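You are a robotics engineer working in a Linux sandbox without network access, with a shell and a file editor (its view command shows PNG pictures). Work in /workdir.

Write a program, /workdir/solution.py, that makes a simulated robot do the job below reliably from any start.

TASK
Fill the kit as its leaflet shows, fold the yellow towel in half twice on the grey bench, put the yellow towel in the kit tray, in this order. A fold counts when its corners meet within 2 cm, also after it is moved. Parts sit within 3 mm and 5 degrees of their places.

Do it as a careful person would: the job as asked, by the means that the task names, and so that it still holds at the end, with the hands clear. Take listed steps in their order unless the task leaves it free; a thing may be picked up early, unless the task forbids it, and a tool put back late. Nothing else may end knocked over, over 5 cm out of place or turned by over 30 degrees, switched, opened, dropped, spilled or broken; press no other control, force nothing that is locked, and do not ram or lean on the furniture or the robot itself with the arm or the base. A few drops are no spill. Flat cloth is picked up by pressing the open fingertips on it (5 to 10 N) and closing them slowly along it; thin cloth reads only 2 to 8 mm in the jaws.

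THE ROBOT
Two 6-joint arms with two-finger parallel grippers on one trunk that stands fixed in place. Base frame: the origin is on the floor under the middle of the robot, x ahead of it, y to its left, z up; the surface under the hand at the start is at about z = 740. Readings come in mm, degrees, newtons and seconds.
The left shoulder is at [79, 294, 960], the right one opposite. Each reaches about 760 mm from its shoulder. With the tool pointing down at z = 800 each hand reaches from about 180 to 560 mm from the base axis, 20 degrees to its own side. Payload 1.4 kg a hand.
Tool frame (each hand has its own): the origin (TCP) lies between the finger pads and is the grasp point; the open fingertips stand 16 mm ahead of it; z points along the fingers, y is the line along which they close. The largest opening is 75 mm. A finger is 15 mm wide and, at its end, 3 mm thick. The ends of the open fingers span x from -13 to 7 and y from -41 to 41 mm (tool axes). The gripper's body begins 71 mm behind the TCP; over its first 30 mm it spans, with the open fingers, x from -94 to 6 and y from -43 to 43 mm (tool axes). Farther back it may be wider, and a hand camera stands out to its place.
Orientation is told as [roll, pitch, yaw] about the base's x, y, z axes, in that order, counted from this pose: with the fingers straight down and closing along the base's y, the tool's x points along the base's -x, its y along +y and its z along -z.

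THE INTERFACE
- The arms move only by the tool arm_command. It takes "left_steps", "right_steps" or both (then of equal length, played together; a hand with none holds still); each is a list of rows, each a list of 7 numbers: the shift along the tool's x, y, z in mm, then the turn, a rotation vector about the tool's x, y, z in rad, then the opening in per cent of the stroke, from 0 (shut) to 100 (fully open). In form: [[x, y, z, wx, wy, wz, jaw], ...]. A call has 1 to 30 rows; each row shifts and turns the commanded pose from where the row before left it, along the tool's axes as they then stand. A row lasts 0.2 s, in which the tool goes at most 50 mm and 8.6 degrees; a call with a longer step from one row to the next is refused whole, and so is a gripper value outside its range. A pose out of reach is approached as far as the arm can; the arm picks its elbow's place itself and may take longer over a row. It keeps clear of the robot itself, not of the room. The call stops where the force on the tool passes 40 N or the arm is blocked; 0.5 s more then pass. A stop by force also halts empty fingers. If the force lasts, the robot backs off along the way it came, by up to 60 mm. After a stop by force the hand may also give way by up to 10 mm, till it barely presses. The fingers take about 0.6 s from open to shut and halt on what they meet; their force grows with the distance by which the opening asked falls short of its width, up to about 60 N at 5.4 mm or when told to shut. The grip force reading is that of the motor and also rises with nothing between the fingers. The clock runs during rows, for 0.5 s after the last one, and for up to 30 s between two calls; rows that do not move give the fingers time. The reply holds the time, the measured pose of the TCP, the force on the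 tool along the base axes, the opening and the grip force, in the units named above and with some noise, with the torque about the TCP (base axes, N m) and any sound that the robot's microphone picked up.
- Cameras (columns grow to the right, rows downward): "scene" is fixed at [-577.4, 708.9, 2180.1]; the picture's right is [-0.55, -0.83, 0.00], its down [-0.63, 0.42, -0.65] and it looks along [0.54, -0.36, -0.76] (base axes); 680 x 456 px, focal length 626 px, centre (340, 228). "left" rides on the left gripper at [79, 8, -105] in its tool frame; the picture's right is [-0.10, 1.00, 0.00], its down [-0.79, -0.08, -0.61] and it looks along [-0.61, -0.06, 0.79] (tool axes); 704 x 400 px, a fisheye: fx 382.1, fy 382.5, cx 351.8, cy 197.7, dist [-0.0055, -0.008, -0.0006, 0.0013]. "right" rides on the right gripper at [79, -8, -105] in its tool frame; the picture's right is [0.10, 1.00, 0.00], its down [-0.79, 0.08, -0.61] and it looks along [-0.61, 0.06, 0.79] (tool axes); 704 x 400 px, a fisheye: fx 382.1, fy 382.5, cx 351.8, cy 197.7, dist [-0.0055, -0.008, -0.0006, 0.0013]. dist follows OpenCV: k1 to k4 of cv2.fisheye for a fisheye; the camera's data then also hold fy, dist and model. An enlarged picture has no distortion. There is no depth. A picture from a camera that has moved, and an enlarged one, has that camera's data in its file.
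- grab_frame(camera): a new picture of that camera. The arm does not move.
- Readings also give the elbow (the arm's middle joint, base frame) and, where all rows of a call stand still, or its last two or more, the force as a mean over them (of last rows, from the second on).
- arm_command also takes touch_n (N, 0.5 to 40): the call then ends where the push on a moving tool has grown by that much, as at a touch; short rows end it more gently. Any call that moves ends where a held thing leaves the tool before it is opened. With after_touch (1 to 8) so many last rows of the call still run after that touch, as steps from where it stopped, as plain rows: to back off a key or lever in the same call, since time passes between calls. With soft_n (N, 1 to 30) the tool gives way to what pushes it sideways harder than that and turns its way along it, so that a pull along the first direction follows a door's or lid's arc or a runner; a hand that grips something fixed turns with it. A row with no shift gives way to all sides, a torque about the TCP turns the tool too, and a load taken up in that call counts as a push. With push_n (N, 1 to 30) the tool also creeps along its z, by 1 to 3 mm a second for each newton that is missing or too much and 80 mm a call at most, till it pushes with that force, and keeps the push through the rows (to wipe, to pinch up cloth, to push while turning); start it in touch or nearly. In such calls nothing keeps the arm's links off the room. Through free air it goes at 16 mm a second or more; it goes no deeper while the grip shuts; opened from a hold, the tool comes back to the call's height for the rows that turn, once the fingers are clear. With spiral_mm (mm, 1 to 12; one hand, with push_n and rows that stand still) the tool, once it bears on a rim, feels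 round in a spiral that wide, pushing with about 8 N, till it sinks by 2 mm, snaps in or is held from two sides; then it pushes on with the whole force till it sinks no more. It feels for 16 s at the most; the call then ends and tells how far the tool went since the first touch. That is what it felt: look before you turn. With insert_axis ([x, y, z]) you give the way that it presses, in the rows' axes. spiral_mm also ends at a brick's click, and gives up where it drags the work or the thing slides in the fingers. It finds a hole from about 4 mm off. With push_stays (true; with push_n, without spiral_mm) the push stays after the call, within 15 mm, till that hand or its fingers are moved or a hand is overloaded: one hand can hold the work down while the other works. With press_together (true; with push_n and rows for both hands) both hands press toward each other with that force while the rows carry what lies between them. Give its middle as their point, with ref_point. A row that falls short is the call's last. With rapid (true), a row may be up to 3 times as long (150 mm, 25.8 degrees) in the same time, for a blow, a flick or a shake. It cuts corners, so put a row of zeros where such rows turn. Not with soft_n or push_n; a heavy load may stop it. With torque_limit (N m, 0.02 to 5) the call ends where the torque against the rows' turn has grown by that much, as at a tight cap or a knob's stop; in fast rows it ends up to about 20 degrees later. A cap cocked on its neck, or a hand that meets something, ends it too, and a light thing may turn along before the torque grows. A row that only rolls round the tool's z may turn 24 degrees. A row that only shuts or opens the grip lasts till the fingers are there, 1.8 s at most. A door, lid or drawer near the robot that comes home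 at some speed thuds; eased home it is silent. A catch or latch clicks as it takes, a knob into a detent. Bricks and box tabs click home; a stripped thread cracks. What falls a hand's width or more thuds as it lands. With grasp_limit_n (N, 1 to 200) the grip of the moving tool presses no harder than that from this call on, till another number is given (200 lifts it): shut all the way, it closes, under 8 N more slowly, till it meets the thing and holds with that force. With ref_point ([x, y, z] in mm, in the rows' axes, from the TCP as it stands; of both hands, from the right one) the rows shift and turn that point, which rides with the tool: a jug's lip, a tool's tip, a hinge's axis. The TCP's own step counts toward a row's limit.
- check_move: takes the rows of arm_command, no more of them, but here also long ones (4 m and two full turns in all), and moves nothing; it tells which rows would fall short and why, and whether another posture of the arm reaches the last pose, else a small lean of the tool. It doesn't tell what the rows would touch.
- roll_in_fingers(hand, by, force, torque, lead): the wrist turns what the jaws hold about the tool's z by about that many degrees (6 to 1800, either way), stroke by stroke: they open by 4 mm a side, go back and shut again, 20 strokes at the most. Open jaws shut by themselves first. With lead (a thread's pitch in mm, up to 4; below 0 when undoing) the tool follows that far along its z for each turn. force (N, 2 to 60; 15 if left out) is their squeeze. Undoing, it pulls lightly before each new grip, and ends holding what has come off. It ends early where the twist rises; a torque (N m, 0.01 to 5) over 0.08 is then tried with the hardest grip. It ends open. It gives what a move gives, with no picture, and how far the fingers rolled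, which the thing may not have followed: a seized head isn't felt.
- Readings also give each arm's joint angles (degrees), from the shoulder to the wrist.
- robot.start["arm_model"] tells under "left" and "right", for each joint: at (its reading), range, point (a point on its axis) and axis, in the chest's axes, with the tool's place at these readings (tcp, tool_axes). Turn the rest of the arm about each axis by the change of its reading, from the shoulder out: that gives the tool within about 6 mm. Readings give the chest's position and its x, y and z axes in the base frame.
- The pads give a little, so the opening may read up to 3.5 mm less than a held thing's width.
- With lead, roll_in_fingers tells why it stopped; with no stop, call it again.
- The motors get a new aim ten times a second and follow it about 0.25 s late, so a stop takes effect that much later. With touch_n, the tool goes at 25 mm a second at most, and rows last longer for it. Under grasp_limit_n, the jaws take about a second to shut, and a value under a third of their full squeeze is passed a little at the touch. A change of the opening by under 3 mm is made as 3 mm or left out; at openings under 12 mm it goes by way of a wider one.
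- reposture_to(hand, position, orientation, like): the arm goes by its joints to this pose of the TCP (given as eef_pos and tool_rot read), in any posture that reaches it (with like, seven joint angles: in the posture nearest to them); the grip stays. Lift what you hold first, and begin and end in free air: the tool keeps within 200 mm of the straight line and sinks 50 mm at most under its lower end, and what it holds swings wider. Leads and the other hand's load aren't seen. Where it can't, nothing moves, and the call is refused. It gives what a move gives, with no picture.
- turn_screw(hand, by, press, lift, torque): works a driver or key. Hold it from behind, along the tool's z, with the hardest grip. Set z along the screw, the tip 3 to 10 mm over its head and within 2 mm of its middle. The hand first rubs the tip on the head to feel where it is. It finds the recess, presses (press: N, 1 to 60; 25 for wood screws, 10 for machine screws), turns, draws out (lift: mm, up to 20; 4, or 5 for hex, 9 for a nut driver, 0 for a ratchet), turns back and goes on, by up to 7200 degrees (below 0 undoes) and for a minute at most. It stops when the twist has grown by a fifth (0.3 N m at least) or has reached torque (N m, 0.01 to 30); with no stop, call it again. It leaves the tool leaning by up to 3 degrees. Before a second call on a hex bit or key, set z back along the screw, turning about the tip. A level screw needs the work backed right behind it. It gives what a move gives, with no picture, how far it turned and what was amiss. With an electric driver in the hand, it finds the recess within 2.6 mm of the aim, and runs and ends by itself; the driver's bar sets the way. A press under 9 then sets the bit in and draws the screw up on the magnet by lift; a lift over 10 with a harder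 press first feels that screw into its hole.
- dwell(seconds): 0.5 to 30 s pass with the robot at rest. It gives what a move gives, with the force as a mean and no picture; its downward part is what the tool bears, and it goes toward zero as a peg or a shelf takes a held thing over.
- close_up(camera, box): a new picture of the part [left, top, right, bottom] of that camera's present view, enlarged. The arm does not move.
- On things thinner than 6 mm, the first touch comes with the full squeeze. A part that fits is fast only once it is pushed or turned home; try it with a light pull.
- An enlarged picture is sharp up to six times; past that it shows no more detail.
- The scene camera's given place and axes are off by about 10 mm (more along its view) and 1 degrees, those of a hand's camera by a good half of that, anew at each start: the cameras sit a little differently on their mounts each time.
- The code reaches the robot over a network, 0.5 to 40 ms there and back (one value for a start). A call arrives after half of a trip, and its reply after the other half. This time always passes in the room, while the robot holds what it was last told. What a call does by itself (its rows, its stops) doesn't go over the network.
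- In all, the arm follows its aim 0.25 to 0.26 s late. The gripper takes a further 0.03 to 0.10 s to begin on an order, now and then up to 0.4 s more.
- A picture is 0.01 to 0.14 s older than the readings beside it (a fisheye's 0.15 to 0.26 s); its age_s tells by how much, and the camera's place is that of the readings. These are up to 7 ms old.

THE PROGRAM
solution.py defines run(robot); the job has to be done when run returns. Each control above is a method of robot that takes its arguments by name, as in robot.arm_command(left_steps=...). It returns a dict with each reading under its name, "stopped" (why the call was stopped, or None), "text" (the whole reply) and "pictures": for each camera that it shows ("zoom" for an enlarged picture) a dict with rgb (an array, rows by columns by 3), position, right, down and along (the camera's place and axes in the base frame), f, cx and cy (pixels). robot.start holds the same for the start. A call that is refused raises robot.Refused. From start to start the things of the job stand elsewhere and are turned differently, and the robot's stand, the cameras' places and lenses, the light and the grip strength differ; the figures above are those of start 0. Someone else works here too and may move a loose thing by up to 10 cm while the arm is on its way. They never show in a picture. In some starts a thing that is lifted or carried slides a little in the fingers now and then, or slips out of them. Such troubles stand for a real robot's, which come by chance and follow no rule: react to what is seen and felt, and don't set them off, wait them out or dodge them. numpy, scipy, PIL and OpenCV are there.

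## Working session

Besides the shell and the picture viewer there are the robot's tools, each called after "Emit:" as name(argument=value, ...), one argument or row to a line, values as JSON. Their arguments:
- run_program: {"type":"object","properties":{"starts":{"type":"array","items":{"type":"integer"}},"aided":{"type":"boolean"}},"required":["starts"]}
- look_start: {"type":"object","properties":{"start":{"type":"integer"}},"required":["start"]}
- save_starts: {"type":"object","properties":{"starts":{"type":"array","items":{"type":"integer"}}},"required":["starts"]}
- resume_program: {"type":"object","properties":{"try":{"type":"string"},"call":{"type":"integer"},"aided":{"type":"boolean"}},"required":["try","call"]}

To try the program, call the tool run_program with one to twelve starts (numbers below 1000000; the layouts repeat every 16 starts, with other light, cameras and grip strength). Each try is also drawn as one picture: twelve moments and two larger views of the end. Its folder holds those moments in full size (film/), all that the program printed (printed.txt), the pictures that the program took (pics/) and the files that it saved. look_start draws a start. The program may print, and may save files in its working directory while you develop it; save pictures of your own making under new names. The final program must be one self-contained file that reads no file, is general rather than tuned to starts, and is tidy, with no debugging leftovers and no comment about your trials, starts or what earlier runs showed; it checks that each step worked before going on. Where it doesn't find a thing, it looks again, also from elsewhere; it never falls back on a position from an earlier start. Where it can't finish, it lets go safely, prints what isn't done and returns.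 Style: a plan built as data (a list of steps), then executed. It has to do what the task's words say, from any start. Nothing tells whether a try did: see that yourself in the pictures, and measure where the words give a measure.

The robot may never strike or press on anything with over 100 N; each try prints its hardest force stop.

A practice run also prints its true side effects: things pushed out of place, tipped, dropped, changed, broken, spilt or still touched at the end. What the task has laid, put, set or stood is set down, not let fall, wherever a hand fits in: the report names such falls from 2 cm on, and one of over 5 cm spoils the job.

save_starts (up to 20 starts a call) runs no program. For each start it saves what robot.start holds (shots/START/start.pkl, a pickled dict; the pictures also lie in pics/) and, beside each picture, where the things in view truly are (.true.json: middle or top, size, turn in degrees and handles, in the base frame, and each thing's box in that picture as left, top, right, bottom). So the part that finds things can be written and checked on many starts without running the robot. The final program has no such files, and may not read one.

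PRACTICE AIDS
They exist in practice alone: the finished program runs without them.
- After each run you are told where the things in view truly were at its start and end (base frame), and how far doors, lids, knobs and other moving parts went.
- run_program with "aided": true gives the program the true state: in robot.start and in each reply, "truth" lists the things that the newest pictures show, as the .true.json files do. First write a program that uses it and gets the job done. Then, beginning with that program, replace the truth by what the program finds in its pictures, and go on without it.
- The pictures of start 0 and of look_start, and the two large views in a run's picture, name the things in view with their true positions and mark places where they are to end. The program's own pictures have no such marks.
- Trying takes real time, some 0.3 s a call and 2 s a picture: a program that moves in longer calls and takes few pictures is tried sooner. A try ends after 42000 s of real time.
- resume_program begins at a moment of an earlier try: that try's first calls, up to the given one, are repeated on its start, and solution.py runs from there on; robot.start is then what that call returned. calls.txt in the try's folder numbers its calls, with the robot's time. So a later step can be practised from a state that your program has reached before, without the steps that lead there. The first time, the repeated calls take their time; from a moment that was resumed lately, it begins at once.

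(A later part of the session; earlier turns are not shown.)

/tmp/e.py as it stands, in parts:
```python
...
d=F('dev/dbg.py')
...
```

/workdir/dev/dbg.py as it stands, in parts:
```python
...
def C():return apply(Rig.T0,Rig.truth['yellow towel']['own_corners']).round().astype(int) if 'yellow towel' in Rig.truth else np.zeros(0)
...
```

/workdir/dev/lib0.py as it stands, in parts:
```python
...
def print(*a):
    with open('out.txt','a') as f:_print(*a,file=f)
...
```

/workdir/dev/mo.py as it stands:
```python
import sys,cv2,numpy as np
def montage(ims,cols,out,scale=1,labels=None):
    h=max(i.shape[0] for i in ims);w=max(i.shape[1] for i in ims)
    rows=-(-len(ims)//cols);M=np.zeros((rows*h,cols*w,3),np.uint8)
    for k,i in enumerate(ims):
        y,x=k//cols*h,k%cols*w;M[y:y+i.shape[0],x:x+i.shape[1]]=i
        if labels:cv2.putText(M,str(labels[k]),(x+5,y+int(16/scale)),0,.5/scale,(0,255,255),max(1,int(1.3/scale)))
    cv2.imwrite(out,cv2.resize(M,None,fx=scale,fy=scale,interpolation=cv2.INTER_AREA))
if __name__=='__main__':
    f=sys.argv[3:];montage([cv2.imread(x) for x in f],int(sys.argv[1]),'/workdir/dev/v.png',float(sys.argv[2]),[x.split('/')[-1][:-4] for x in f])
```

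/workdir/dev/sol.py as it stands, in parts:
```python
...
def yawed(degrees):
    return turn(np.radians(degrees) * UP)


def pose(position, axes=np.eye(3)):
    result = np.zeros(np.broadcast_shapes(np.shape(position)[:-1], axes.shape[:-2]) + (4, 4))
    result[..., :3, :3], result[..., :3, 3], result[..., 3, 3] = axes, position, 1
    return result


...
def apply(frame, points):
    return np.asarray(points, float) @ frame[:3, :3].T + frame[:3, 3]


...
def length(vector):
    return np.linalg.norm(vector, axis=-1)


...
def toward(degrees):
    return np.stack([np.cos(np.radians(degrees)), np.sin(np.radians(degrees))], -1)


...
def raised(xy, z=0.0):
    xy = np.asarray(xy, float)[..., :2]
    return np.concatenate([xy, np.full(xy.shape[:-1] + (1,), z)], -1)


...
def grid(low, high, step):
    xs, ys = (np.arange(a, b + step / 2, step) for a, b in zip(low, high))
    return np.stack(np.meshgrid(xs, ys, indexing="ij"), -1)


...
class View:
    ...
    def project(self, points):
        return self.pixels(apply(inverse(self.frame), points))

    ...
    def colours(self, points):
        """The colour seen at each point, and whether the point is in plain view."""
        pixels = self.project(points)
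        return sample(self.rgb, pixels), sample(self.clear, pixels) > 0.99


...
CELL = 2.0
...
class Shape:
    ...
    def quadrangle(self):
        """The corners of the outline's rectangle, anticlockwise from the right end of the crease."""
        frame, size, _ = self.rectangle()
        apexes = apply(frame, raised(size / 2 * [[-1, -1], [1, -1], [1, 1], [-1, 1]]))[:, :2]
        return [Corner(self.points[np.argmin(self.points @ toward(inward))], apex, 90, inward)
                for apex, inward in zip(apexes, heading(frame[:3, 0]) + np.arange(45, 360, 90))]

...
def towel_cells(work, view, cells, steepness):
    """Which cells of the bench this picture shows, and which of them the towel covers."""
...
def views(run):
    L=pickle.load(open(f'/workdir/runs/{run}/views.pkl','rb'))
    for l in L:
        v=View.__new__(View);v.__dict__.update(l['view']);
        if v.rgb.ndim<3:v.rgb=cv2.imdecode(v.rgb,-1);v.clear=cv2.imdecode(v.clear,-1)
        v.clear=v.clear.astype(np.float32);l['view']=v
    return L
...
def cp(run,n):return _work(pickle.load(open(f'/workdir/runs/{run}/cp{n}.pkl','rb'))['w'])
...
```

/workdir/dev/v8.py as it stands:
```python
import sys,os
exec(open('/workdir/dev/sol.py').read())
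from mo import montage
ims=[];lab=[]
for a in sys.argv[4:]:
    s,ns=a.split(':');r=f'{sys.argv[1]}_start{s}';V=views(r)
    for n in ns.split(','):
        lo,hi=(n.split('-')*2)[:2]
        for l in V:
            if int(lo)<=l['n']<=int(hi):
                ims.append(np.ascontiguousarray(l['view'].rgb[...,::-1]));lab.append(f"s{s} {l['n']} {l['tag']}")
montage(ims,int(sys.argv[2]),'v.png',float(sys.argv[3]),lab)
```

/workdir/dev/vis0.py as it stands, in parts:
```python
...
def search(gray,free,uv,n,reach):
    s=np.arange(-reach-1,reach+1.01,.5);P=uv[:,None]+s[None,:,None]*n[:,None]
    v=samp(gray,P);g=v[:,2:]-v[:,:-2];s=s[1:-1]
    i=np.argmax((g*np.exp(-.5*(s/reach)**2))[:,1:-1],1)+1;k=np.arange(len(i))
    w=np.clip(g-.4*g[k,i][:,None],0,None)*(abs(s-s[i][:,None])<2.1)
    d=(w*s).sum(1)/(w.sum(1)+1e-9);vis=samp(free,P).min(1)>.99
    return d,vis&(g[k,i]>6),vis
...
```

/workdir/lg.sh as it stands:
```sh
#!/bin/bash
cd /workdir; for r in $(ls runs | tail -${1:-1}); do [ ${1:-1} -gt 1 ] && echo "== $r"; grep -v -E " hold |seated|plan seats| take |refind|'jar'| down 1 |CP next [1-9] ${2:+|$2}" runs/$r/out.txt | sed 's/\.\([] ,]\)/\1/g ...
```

View /workdir/dev/v.png

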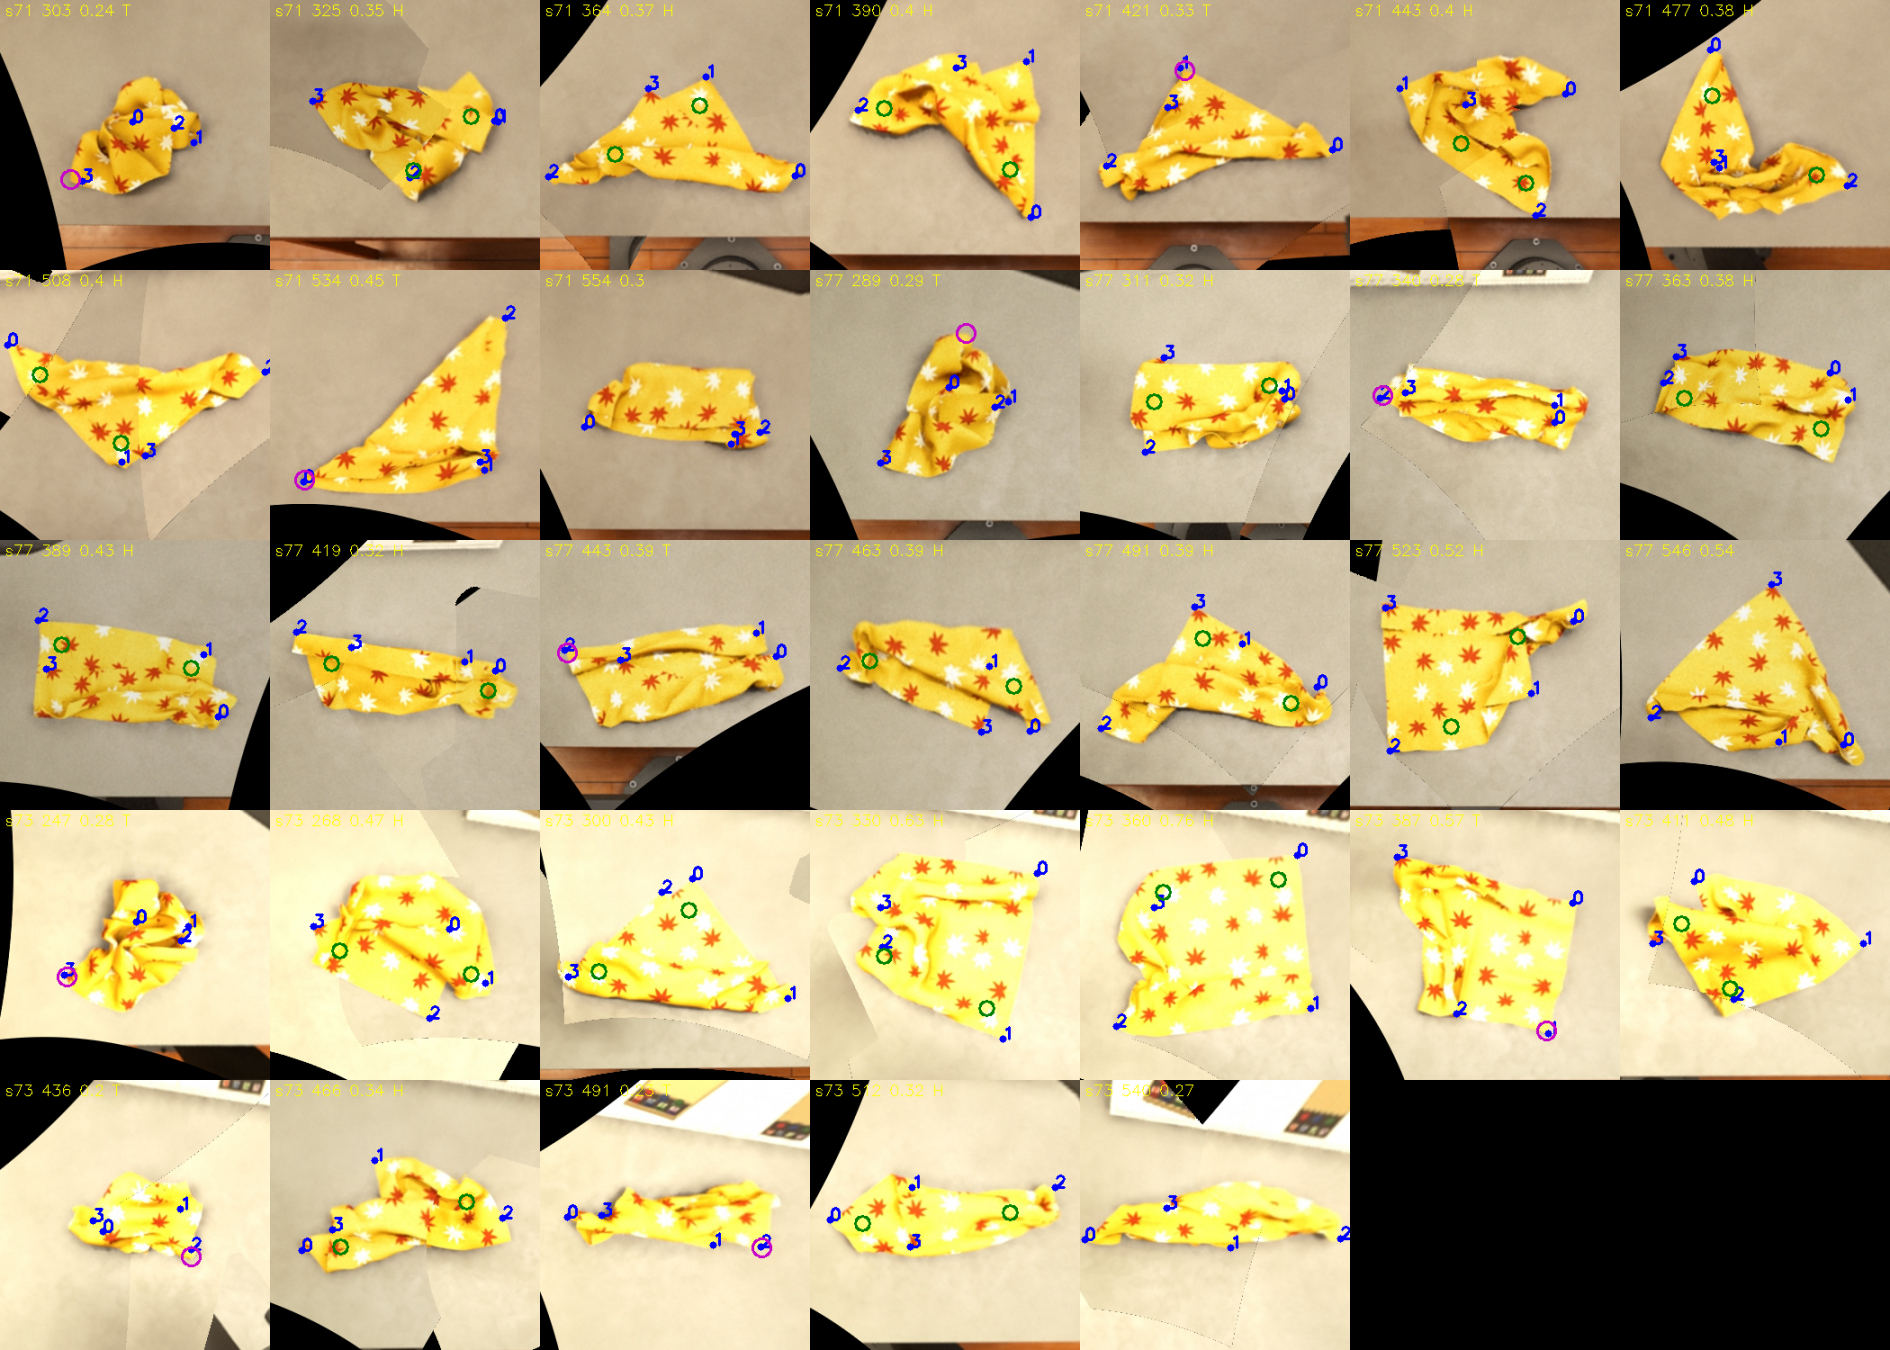

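```bash
cd /workdir && grep -l "rapid" src_*/* dev/*.py runs/*/solution.py 2>/dev/null | head; ls runs/167_start71; for s in 71 77 73; do echo == $s; grep "pinch\|wad\| bar \|taut\|shape\|trail " runs/167_start$s/out.txt | sed 's/shape \([0-9.]*\).*/SHAPE \1/' | cut -c1-150 | tr '\n' ' ' | sed 's/[0-9]*: SHAPE/\n&/g'; echo; done
```

```text
runs/160_start0/solution.py
calls.txt
cp161.pkl
cp279.pkl
cp283.pkl
cp299.pkl
cp326.pkl
cp365.pkl
cp391.pkl
cp422.pkl
cp444.pkl
cp478.pkl
cp509.pkl
cp535.pkl
cp555.pkl
cp556.pkl
cp61.pkl
cp66.pkl
cp73.pkl
film
film.png
out.txt
pics
printed.txt
solution.py
views.pkl
== 71

303: SHAPE 0.24 303: trail ['l', 30, 0, 0] [-132.6 500.9] -60 309: pinch 'l', 3.6 311: bar [[-1., 3., 443.], [551., -42., 206.]] [[30,98,234],[-46,20,123],[16,-43,224],[-7,11,407]] 
325: SHAPE 0.35 335: pinch 'l', 2.5 'r', 15.4 336: wad 12.9 347: taut 361.22 348.99 348: bar [[-0., 173., 292.], [4., -166., 301.]] [[-19,-163,298],[-24,-10,70],[26,208,274],[0,72,127]] 
364: SHAPE 0.37 374: pinch 'r', 2.9 'l', 12.9 375: wad 5.1 377: taut 191.35 178.31 378: bar [[0., -88., 304.], [-0., 82., 306.]] [[51,87,106],[-9,119,293],[4,-169,236],[-18,-25,257]] 
390: SHAPE 0.4 399: pinch 'l', 2.5 'r', 3.2 403: taut 308.43 290.11 404: bar [[-1., 142., 300.], [-2., -140., 303.]] [[-15,-197,266],[14,-35,90],[4,171,277],[1,35,165]] 
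421: SHAPE 0.33 422: trail ['l', -76, 0, 0] [41.2 95.3] 194 428: pinch 'l', 3.2 430: bar [[1., 1., 440.], [546., -45., 214.]] [[77,30,220],[-8,-7,407],[67,-109,204],[3,-25,452]] 
443: SHAPE 0.4 453: pinch 'l', 0.0 'r', 2.7 460: pinch 'l', 16.7 461: wad 6.5 463: taut 149.35 130.68 464: bar [[-5., 63., 302.], [1., -60., 306.]] [[38,120,53],[-16,142,226],[-12,-100,298],[-6,103,312]] 
477: SHAPE 0.38 485: pinch 'r', 3.2 'l', 5.3 491: taut 354.78 335.84 492: bar [[1., -162., 299.], [1., 162., 308.]] [[-31,-204,319],[-8,-39,142],[-10,202,307],[11,10,177]] 
508: SHAPE 0.4 517: pinch 'l', 3.0 'r', 4.6 520: taut 234.89 206.17 521: bar [[-3., 100., 301.], [0., -94., 297.]] [[-14,158,288],[-10,-115,297],[25,-148,49],[-12,-101,299]] 
534: SHAPE 0.45 535: trail ['l', 11, 0, 0] [-140.2 225.7] -79 541: pinch 'l', 12.3 542: wad 3.8 544: bar [[1., 1., 437.], [549., -38., 215.]] [[13,-2,421],[27,-34,199],[-56,73,82],[28,-44,225]] 
554: SHAPE 0.3 
== 77

289: SHAPE 0.29 289: trail ['l', 79, 0, 0] [101.7 313.6] 169 295: pinch 'l', 10.5 296: wad 5.1 298: bar [[-2., -3., 447.], [-927., 243., 203.]] [[8,-19,422],[-47,7,305],[47,72,200],[-25,-56,233]] 
311: SHAPE 0.32 320: pinch 'r', 10.5 'l', 14.4 321: wad 4.2 3.6 324: taut 236.60 211.55 325: bar [[2., -97., 304.], [-3., 99., 309.]] [[17,115,296],[1,121,301],[10,-145,232],[-23,-105,233]] 
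340: SHAPE 0.28 341: trail ['l', 5, 3, 0] [92.4 277.6] -85 347: pinch 'l', 7.5 348: wad 2.7 350: bar [[2., 3., 437.], [550., -38., 199.]] [[25,54,142],[11,35,119],[-49,2,410],[-58,60,411]] 
363: SHAPE 0.38 372: pinch 'l', 3.0 'r', 12.0 373: wad 2.7 376: taut 282.81 254.14 377: bar [[-0., 124., 301.], [-1., -121., 300.]] [[-29,-172,247],[-23,-136,144],[17,164,130],[22,141,209]] 
389: SHAPE 0.43 398: pinch 'r', 14.1 'l', 2.4 399: wad 3.3 403: taut 292.83 266.10 404: bar [[-0., -129., 299.], [-4., 130., 306.]] [[12,185,267],[-22,120,283],[-11,-168,285],[-9,-84,267]] 
419: SHAPE 0.32 428: pinch 'l', 3.6 'r', 12.6 429: wad 5.1 431: taut 285.96 269.15 432: bar [[-2., 133., 301.], [1., -128., 299.]] [[5,-144,302],[43,-100,304],[22,200,316],[17,109,290]] 
443: SHAPE 0.39 444: trail ['l', -30, 0, 0] [-53.8 299.1] -120 450: pinch 'l', 17.4 451: wad 14.7 453: bar [[-1., 1., 438.], [550., -41., 205.]] [[-9,-37,138],[16,83,219],[9,27,420],[38,-20,201]] 
463: SHAPE 0.39 471: pinch 'l', 14.4 'r', 4.5 472: wad 8.7 475: taut 292.90 272.48 476: bar [[-2., 129., 301.], [1., -130., 300.]] [[42,-169,249],[16,-51,208],[-17,167,286],[-23,9,93]] 
491: SHAPE 0.39 501: pinch 'r', 9.6 'l', 3.0 502: wad 3.0 506: taut 255.75 230.72 507: bar [[-1., -114., 304.], [-2., 112., 304.]] [[-10,168,308],[50,80,206],[27,-97,47],[-15,-150,291]] 
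523: SHAPE 0.52 531: pinch 'l', 2.7 'r', 15.0 532: wad 4.5 534: taut 212.62 200.99 535: bar [[1., 93., 301.], [-1., -96., 300.]] [[1,-145,230],[-54,-72,259],[-40,158,259],[33,-62,115]] 
546: SHAPE 0.54 
== 73

247: SHAPE 0.28 247: trail ['l', 8, 0, 0] [-97.4 459.8] -82 253: pinch 'l', 2.5 255: bar [[0., -0., 444.], [540., -10., 207.]] [[-15,46,230],[26,61,119],[56,-58,226],[10,5,411]] 
268: SHAPE 0.47 277: pinch 'l', 5.3 'r', 2.5 283: taut 340.49 329.29 284: bar [[-4., 158., 301.], [2., -159., 306.]] [[14,-16,103],[-4,-190,292],[27,59,110],[27,204,291]] 
300: SHAPE 0.43 309: pinch 'r', 2.5 'l', 15.2 310: wad 9.7 314: taut 246.66 223.37 315: bar [[3., -105., 303.], [-0., 107., 310.]] [[-12,131,284],[1,88,50],[-36,-35,159],[17,-125,320]] 
330: SHAPE 0.63 339: pinch 'l', 12.9 'r', 2.3 340: wad 2.5 343: taut 242.41 218.37 344: bar [[-5., 105., 304.], [-0., -106., 308.]] [[6,-120,56],[-15,-144,284],[7,144,291],[-17,158,104]] 
360: SHAPE 0.76 369: pinch 'r', 2.5 'l', 2.5 371: taut 212.71 192.32 372: bar [[4., -92., 302.], [-0., 93., 311.]] [[-13,120,288],[5,129,51],[19,-121,29],[18,-137,234]] 
387: SHAPE 0.57 388: trail ['l', -58, 0, 0] [-128.4 26.7] 32 394: pinch 'l', 2.5 397: bar [[-5., 2., 444.], [-922., 209., 208.]] [[13,-70,205],[-8,-3,418],[-24,62,178],[3,-24,64]] 
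411: SHAPE 0.48 419: pinch 'l', 11.5 'r', 3.2 420: wad 3.5 
436: SHAPE 0.2 436: trail ['l', -56, 0, 0] [-34.4 14.7] 34 442: pinch 'l', 0.0 449: pinch 'l', 2.3 452: bar [[-0., 0., 448.], [-926., 209., 206.]] [[1,49,142],[94,35,330],[8,-20,363],[37,12,231]] 
466: SHAPE 0.34 475: pinch 'r', 3.0 'l', 10.8 476: wad 7.4 479: taut 280.26 256.62 480: bar [[-1., -121., 309.], [-3., 123., 304.]] [[12,-183,305],[-46,70,195],[-6,125,208],[-2,-121,311]] 
491: SHAPE 0.23 492: trail ['l', -58, 24, 0] [45.6 -47.3] 32 498: pinch 'l', 3.5 501: bar [[-1., 1., 446.], [-924., 210., 207.]] [[36,25,56],[58,-55,167],[5,-14,422],[-25,58,198]] 
512: SHAPE 0.32 521: pinch 'r', 12.9 'l', 2.8 522: wad 3.9 525: taut 301.49 281.45 526: bar [[-0., -133., 306.], [-4., 135., 305.]] [[16,-186,306],[-36,57,194],[-25,230,335],[-22,-40,294]] 
540: SHAPE 0.27 
```

```bash
cd /workdir/dev && cat > w13.py <<'E'
import sys,os,re,numpy as np
E=[]
for r in sorted(os.listdir('/workdir/runs')):
    if not re.search(sys.argv[1],r) or not os.path.exists(f'/workdir/runs/{r}/out.txt'):continue
    cur=None;sh=None;seq=[]
    for l in open(f'/workdir/runs/{r}/out.txt'):
        w=l.split()
        if len(w)<2:continue
        if w[1]=='shape':
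            sh=float(w[2])
            if cur and cur['w']:cur['to']=sh;seq.append(cur)
            cur=None
        elif w[1] in('trail','pair') and sh:cur=dict(k=w[1][0],fr=sh,w={},r=r,span=0)
        elif w[1]=='pinch' and cur:cur['w'].update({a:float(b) for a,b in re.findall(r"'(.)', ([\d.]+)",l)})
        elif w[1]=='taut' and cur:cur['span']=float(w[3])
        elif w[1]=='bar' and cur:cur['bar']=np.array(eval(w[-1])) if w[-1].startswith('[[') else None
    for i,e in enumerate(seq):
        j=next((j for j in range(i,len(seq)) if seq[j]['to']>.68),None);e['left']=None if j is None else j-i;e['rest']=len(seq)-i-1;e['prev']=seq[i-1] if i else None
    E+=seq
if __name__=='__main__':
  print(len(E))
  for k in 'tp':
    for lo,hi in((0,.33),(.33,.42),(.42,.48),(.48,.58),(.58,.68)):
        for c in range(3):
            S=[e for e in E if e['k']==k and lo<e['fr']<=hi and sum(v>2.85 for v in e['w'].values())==c]
            if S:print(k,lo,hi,'thick',c,'n',len(S),'to %.2f'%np.mean([e['to'] for e in S]),'left',' '.join(str(e['left']) if e['left'] is not None else '>%d'%e['rest'] for e in sorted(S,key=lambda e:e['left'] if e['left'] is not None else 20+e['rest'])))
E
python3 w13.py '^1(5[4-9]|6[0-9])'; grep -n "rapid" ../runs/160_start0/solution.py | head
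```

```text
353
t 0 0.33 thick 0 n 15 to 0.48 left 1 1 1 2 2 2 2 2 2 2 2 3 6 6 >3
t 0 0.33 thick 1 n 52 to 0.44 left 1 1 1 1 1 1 1 1 1 1 1 2 2 2 2 2 2 2 2 2 2 2 2 2 2 2 2 2 2 2 3 3 3 3 3 3 4 5 6 6 6 6 8 11 11 17 >1 >4 >6 >7 >8 >9
t 0.33 0.42 thick 1 n 5 to 0.38 left 2 3 4 7 >3
t 0.42 0.48 thick 1 n 5 to 0.45 left 2 2 2 7 >0
t 0.48 0.58 thick 0 n 1 to 0.48 left >5
t 0.48 0.58 thick 1 n 2 to 0.56 left 1 1
t 0.58 0.68 thick 0 n 1 to 0.40 left 3
t 0.58 0.68 thick 1 n 2 to 0.36 left 2 13
p 0 0.33 thick 1 n 2 to 0.38 left 10 >0
p 0 0.33 thick 2 n 3 to 0.39 left 2 >4 >8
p 0.33 0.42 thick 0 n 2 to 0.63 left 0 >0
p 0.33 0.42 thick 1 n 20 to 0.52 left 0 0 0 0 1 1 1 1 1 2 3 4 4 5 5 7 10 >3 >5 >7
p 0.33 0.42 thick 2 n 26 to 0.42 left 1 1 1 1 2 2 3 3 3 4 4 5 6 6 8 8 9 12 >0 >1 >1 >2 >2 >2 >6 >6
p 0.42 0.48 thick 0 n 6 to 0.63 left 0 0 0 1 1 1
p 0.42 0.48 thick 1 n 29 to 0.54 left 0 0 0 0 1 1 1 1 1 1 1 1 1 1 2 2 2 2 2 3 4 4 5 5 9 16 >1 >5 >5
p 0.42 0.48 thick 2 n 15 to 0.57 left 0 0 0 0 0 1 1 2 2 4 4 5 6 >0 >4
p 0.48 0.58 thick 0 n 10 to 0.68 left 0 0 0 0 0 0 1 1 1 3
p 0.48 0.58 thick 1 n 35 to 0.62 left 0 0 0 0 0 0 0 0 0 0 0 0 0 1 1 1 1 1 1 1 1 1 1 1 1 1 3 4 5 5 14 >0 >1 >1 >3
p 0.48 0.58 thick 2 n 9 to 0.62 left 0 0 0 0 1 2 5 15 >2
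p 0.58 0.68 thick 0 n 11 to 0.75 left 0 0 0 0 0 0 0 0 0 4 4
p 0.58 0.68 thick 1 n 11 to 0.77 left 0 0 0 0 0 0 0 0 0 0 0
p 0.58 0.68 thick 2 n 9 to 0.68 left 0 0 0 0 1 2 3 3 >4
447:        longest = np.multiply(LONGEST_ROW, 3 if options.get("rapid") else 1)
1927:        self.work.follow(paths, rapid=True)
```

```bash
cd /workdir && sed -n 1915,1935p runs/160_start0/solution.py; grep -n "flick\|shake" runs/160_start0/solution.py | head; ls runs | grep "^16[0-4]"; grep -h "flick\|shak" -A3 runs/160_start0/out.txt | cut -c1-200 | head -30; ls runs/*/solution.py | wc -l
```

```text
            self.go([self.frame], 6, 1)
            asked, span = (length(np.subtract(*(apply(tool, FINGERTIP * UP) for tool in tools)))
                           for tools in (self.hands.values(), [arm.tool for arm in self.hands]))
            if asked - span > 11 or not self.loaded:
                break
        log('taut', asked, span)
        self.widen(span - asked - 3)
        return span

    def shake(self, swings):
        """Flap the hanging cloth, which throws open what is turned in."""
        paths = {arm: [shifted(arm.aim, x * self.frame[:3, 0]) for x in (*swings, *[0] * 8)] for arm in self.hands}
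        self.work.follow(paths, rapid=True)

    def trail(self, end, stations, step):
        """Trail the cloth onto the bench toward the frame `end`; a station is a distance from it, a height and a tilt."""
        frames = [end @ twist([x, 0, z, 0, -tilt, 0]) for x, z, tilt in stations]
        self.go(frames[:1], 22, 4)
        log('bar', tips(self.work, levelled(self.frame)), rel(levelled(self.frame)))
        say(self.work, 'hung')
        self.go(frames[1:], step, 1)
1924:    def shake(self, swings):
2523:            t=w.last.get('clock');self.shake(s);log(name,t,w.last.get('clock'),[a.width for a in w.arms],rel(levelled(self.frame)));peek(w,raised(self.place,170))
160_start0
161_start0
162_start0
163_start0
366
```

```bash
cd /workdir && sed -n '/^class Rig/,$p' src/a_base.py
```

```text
class Rig:
    """Moves the arms and takes pictures, all in the bench frame."""

    def __init__(self, robot):
        self.robot = robot
        self.left, self.right = self.arms = [Arm(hand, robot.start) for hand in HANDS]

    def other(self, arm):
        return self.right if arm is self.left else self.left

    def call(self, control, **arguments):
        reply = getattr(self.robot, control)(**arguments)
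        for arm in self.arms:
            arm.note(reply)
        return reply

    def play(self, rows, **options):
        """Send rows for one or both arms; returns why they were stopped, if they were."""
        steps = {arm.hand + "_steps": values.tolist() for arm, values in rows.items()}
        reply = self.call("arm_command", **steps, **options)
        for arm, values in rows.items():
            arm.jaw = values[-1, 6] * STROKE / 100
        for arm in self.arms:
            if reply["stopped"] or re.search(f"{arm.hand} hand.*out of reach", reply["text"]):
                arm.forget_command()
        return reply["stopped"]

    def follow(self, paths, openings=None, **options):
        """Take each arm through its poses, a row each; cloth that brushes off the fingers does not end the move."""
        done, count = 0, max(map(len, paths.values()))
        jaws = openings or {arm: [arm.jaw] * count for arm in paths}
        while done < count:
            part = slice(done, done + 30)
            stopped = self.play({arm: arm.rows_through(paths[arm][part], jaws[arm][part]) for arm in paths}, **options)
            loss = re.search(r"row (\d+).*left the tool", stopped or "")
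            if stopped and not loss:
                return
            done += max(int(loss[1]) - 1, 1) if loss else 30

    def move(self, paths, step=39.0, rest=0, **options):
        """Take each arm in straight lines through its poses, the arms keeping time."""
        corners = {arm: [arm.aim, *path] for arm, path in paths.items()}
        fine = {arm: [] for arm in paths}
        for k in range(max(map(len, paths.values()))):
            spans = np.array([gap(*path[k:k + 2]) for path in corners.values()])
            count = max(1, int(np.ceil((spans / [step, 6.5]).max())))
            for arm, path in corners.items():
                fine[arm] += [blend(*path[k:k + 2], (i + 1) / count) for i in range(count)]
        self.follow({arm: path + path[-1:] * rest for arm, path in fine.items()}, **options)

    def settle(self, goals, tolerance=1.5, tries=3):
        """Make up for what friction leaves undone."""
        for _ in range(tries):
            misses = {arm: (goal - arm.tool)[:3, 3] for arm, goal in goals.items()}
            SETTLE.append(round(float(max(map(length, misses.values()))), 1))
            if max(map(length, misses.values())) <= tolerance:
                return
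            self.move({arm: [shifted(arm.aim, 0.7 * miss)] for arm, miss in misses.items()}, step=3, rest=1)

    def set_jaws(self, openings, **options):
        self.play({arm: np.array([[0] * 6 + [100 * openings[arm] / STROKE]] * 2) for arm in openings}, **options)

    def bear_down(self, arms, newtons):
        """Press on what the hands touch with this force."""
        self.move({arm: [arm.preloaded(arm.tool, -newtons * UP)] for arm in arms}, step=6, rest=1)

    def look(self, arm, at=None):
        """A picture from the hand's camera, enlarged round the points `at` if given."""
        if at is None:
            picture = self.call("grab_frame", camera=arm.hand)["pictures"][arm.hand]
        else:
            pixels = arm.lens.pixels(apply(inverse(arm.tool @ arm.mount), at))
            low = np.clip(pixels.min(0), 0, arm.lens.size - 40)
            high = np.clip(pixels.max(0), low + 40, arm.lens.size)
            box = [int(value) for value in (*low, *high)]
            picture = self.call("close_up", camera=arm.hand, box=box)["pictures"]["zoom"]
        view = View(picture)
        view.frame = arm.tool @ arm.mount @ inverse(arm.read_tool @ arm.read_mount) @ view.read_frame
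        free = arm.sees_past_platform(view.eye, view.onto(grid([0, 0], view.size, 4), 0))
        view.clear = cv2.resize(np.float32(free.T), view.size)
        for hull in gripper_hulls(arm.width):
            view.hide(apply(arm.tool, hull), view.focal[0] * (0.02 if arm.calibrated else 0.06))
        return view
```

```bash
cd /workdir/dev && cat > v11.py <<'E'
import sys,os,glob
exec(open('/workdir/dev/sol.py').read())
from mo import montage
ims=[];lab=[]
for r in sorted(os.listdir('/workdir/runs')):
    if not re.search(sys.argv[1],r):continue
    L=open(f'/workdir/runs/{r}/out.txt').read().split('\n');V=None
    for l in L:
        if ' tip ' in l:
            n=int(l.split(':')[0]);V=V or views(r);v=next(q for q in V if q['n']==n)['view'];C=np.array(eval(l.split(' ')[-1]))
            w=cp(r,max(k for k in (int(f.split('cp')[-1][:-4]) for f in glob.glob(f'/workdir/runs/{r}/cp*.pkl')) if k<=n+1))
            c=min(w.towel.quadrangle(),key=lambda c:toward(c.inward)@toward(45));t=C[np.argmin(length(C[:,:2]-c.apex))]
            frame,cells=pose(raised(c.apex,1),yawed(c.inward-45)),raised(grid([-80,-80],[130,130],CELL))
            im=np.ascontiguousarray(v.rgb[...,::-1]);p=v.project(t[None]*1.)[0];a=np.int32(np.clip(p-[70,80],0,[564,260]))
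            im=cv2.resize(im[a[1]:a[1]+140,a[0]:a[0]+140],(420,420),interpolation=cv2.INTER_CUBIC);cv2.circle(im,tuple(np.int32((p-a)*3).tolist()),3,(255,0,0),1);ims.append(im);lab.append(f"s{r[9:]} {n} {l.split()[2]} z{t[2]}")
            seen,cl=towel_cells(w,v,apply(frame,cells),.3);im=np.uint8(v.colours(apply(frame,cells))[0][...,::-1]);im[~seen]//=2;im=cv2.resize(im,(420,420),interpolation=0)
            cv2.drawContours(im,cv2.findContours(cv2.resize(np.uint8(cl),(420,420),interpolation=0),0,1)[0],-1,(255,0,0),1);ims.append(im);lab.append('')
montage(ims,int(sys.argv[2]),'v.png',float(sys.argv[3]),lab)
E
python3 v11.py ^167 6 .72
```

```text
(no output)
```

View /workdir/dev/v.png

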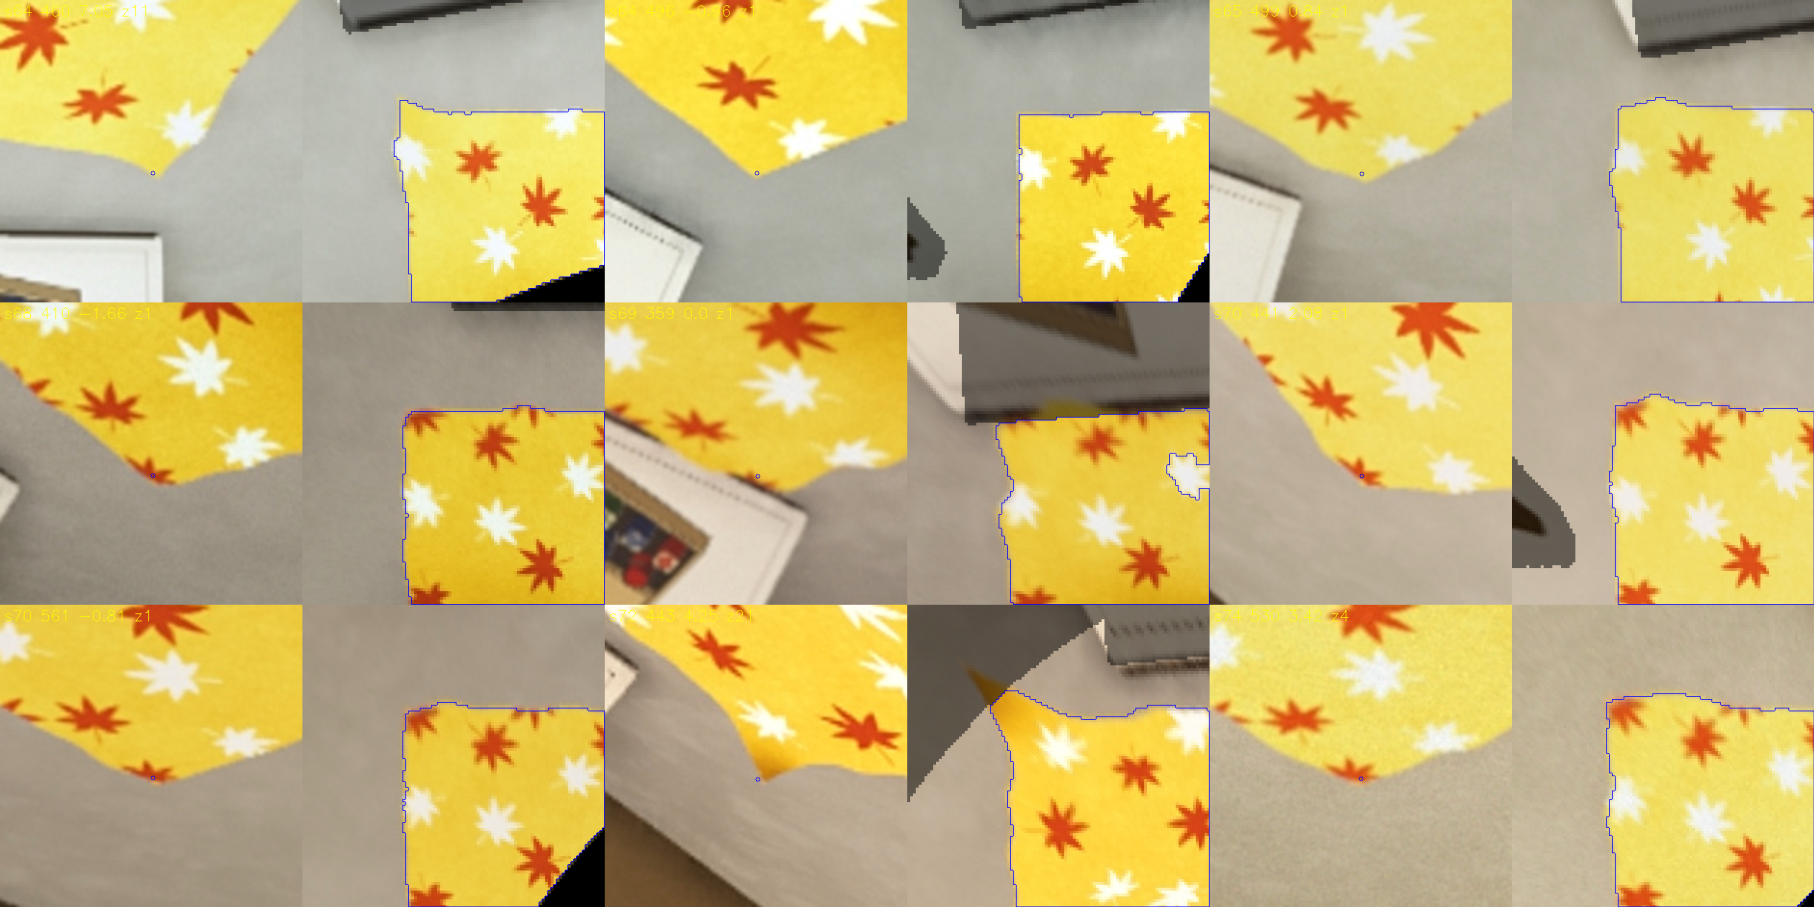

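```bash
cd /workdir && for s in 64 68 69 74; do echo == $s; awk '/ F2 /{p=1} p' runs/167_start$s/out.txt | grep "ridge \|grip\|lifted\|hung\|laid\|shape\| out " | grep -v CP | awk '{print $1,$2,$NF}'; done; sed -n '/^def find_tray/,/^def /p' src/c_cell.py src/b_tray.py | head -80; cat dev/dbg.py | sed -n '/^def startup/,/^def /p'; cd dev; python3 v8.py 167 4 .6 66:0-40
```

```text
== 64
540: ridge [[39,-142,1],[45,-137,2],[44,138,2],[44,135,1]]
546: shape [[13,-136,1],[20,-131,2],[24,144,2],[24,141,1]]
554: grip [[76,-130,1],[82,-126,2],[83,136,2],[83,134,1]]
556: lifted [[-12,-63,32],[-13,-62,37],[19,-61,34],[-9,-53,36]]
558: hung 32
559: laid 22
568: shape 23
583: out 13
587: shape 13
== 68
451: ridge [[46,-135,4],[47,-134,1],[47,137,2],[49,134,3]]
458: shape [[68,-14,4],[69,-13,1],[66,258,2],[68,255,3]]
468: grip [[83,-126,4],[85,-127,1],[79,137,1],[79,134,2]]
470: lifted [[-14,-53,31],[-3,-51,27],[5,-56,26],[5,-60,38]]
472: hung 21
473: laid 12
483: shape 11
497: out 9
501: shape 9
== 69
397: ridge [[42,-126,17],[50,-130,1],[48,133,1],[49,131,2]]
404: shape [[54,-60,17],[62,-64,1],[63,199,1],[64,197,2]]
413: grip [[74,-123,19],[83,-126,1],[82,131,1],[83,128,2]]
415: lifted [[-19,-57,36],[-1,-59,26],[0,-64,29],[3,-58,34]]
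417: hung 22
418: laid 30
428: shape 29
442: out 17
446: shape 17
== 74
568: ridge [[47,-132,8],[48,-136,6],[42,139,1],[47,139,5]]
574: shape [[19,34,8],[20,30,6],[18,305,1],[23,305,5]]
583: grip [[84,-124,8],[85,-127,5],[77,134,1],[81,133,5]]
585: lifted [[-16,-66,35],[-10,-60,27],[10,-55,27],[16,-59,31]]
587: hung 35
588: laid 18
598: shape 17
612: out 13
616: shape 13
def find_tray(work):
    """Look round for the tray, lastly under the robot's platform, and found the bench frame on it."""
    work.set_jaws({arm: 0 for arm in work.arms})
    looks = [*itertools.product([work.right], (260, 350), (30, -10, 55, -45), [-25]),
             *itertools.product([work.left], (460, 400), (-55, -42), [-70])]
    for arm, reach, bearing, aside in looks:
        other = work.other(arm)
        work.park(other)
        place = raised(arm.shoulder[:2] + reach * toward(bearing), 230 if arm is work.right else 150)
        work.move({arm: arm.joint_path([arm.tool, pose(place, hand_axes(bearing + aside))])}, rest=2)
        view = work.look(arm)
        tray = search_tray(view)
        if tray is not None:
            arm.calibrate([(view.read_frame, inverse(tray) @ view.frame)])
            other.rough_stand = arm.rough_stand
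            other.set_errors(other.errors)
            log('found', arm.hand, reach, bearing, view.dbg, inverse(arm.rough_stand)[:3, 3], work.facing)
            return
    raise Failure("the kit tray is nowhere to be seen")


def foam_marks(work):
def startup(robot):
    w=Workplace(robot);key=hashlib.md5(robot.start['pictures']['scene']['rgb'][::40,::40].tobytes()[:0]+repr((robot.start['pictures']['scene']['position'],robot.start['left_eef_pos'])).encode()).hexdigest()[:8];f=f'/workdir/dev/cal/{key}.pkl'
    if os.path.exists(f):
        load_state(w,pickle.load(open(f,'rb')));w.set_jaws({a:0 for a in w.arms});w.park(w.left)
    else:
        find_tray(w);uncover_tray(w)
        for h in HANDS:calibrate_arm(w,h)
        if abs(w.facing)<20:save_state(w,f)
    return w
def C():return apply(Rig.T0,Rig.truth['yellow towel']['own_corners']).round().astype(int) if 'yellow towel' in Rig.truth else np.zeros(0)
```

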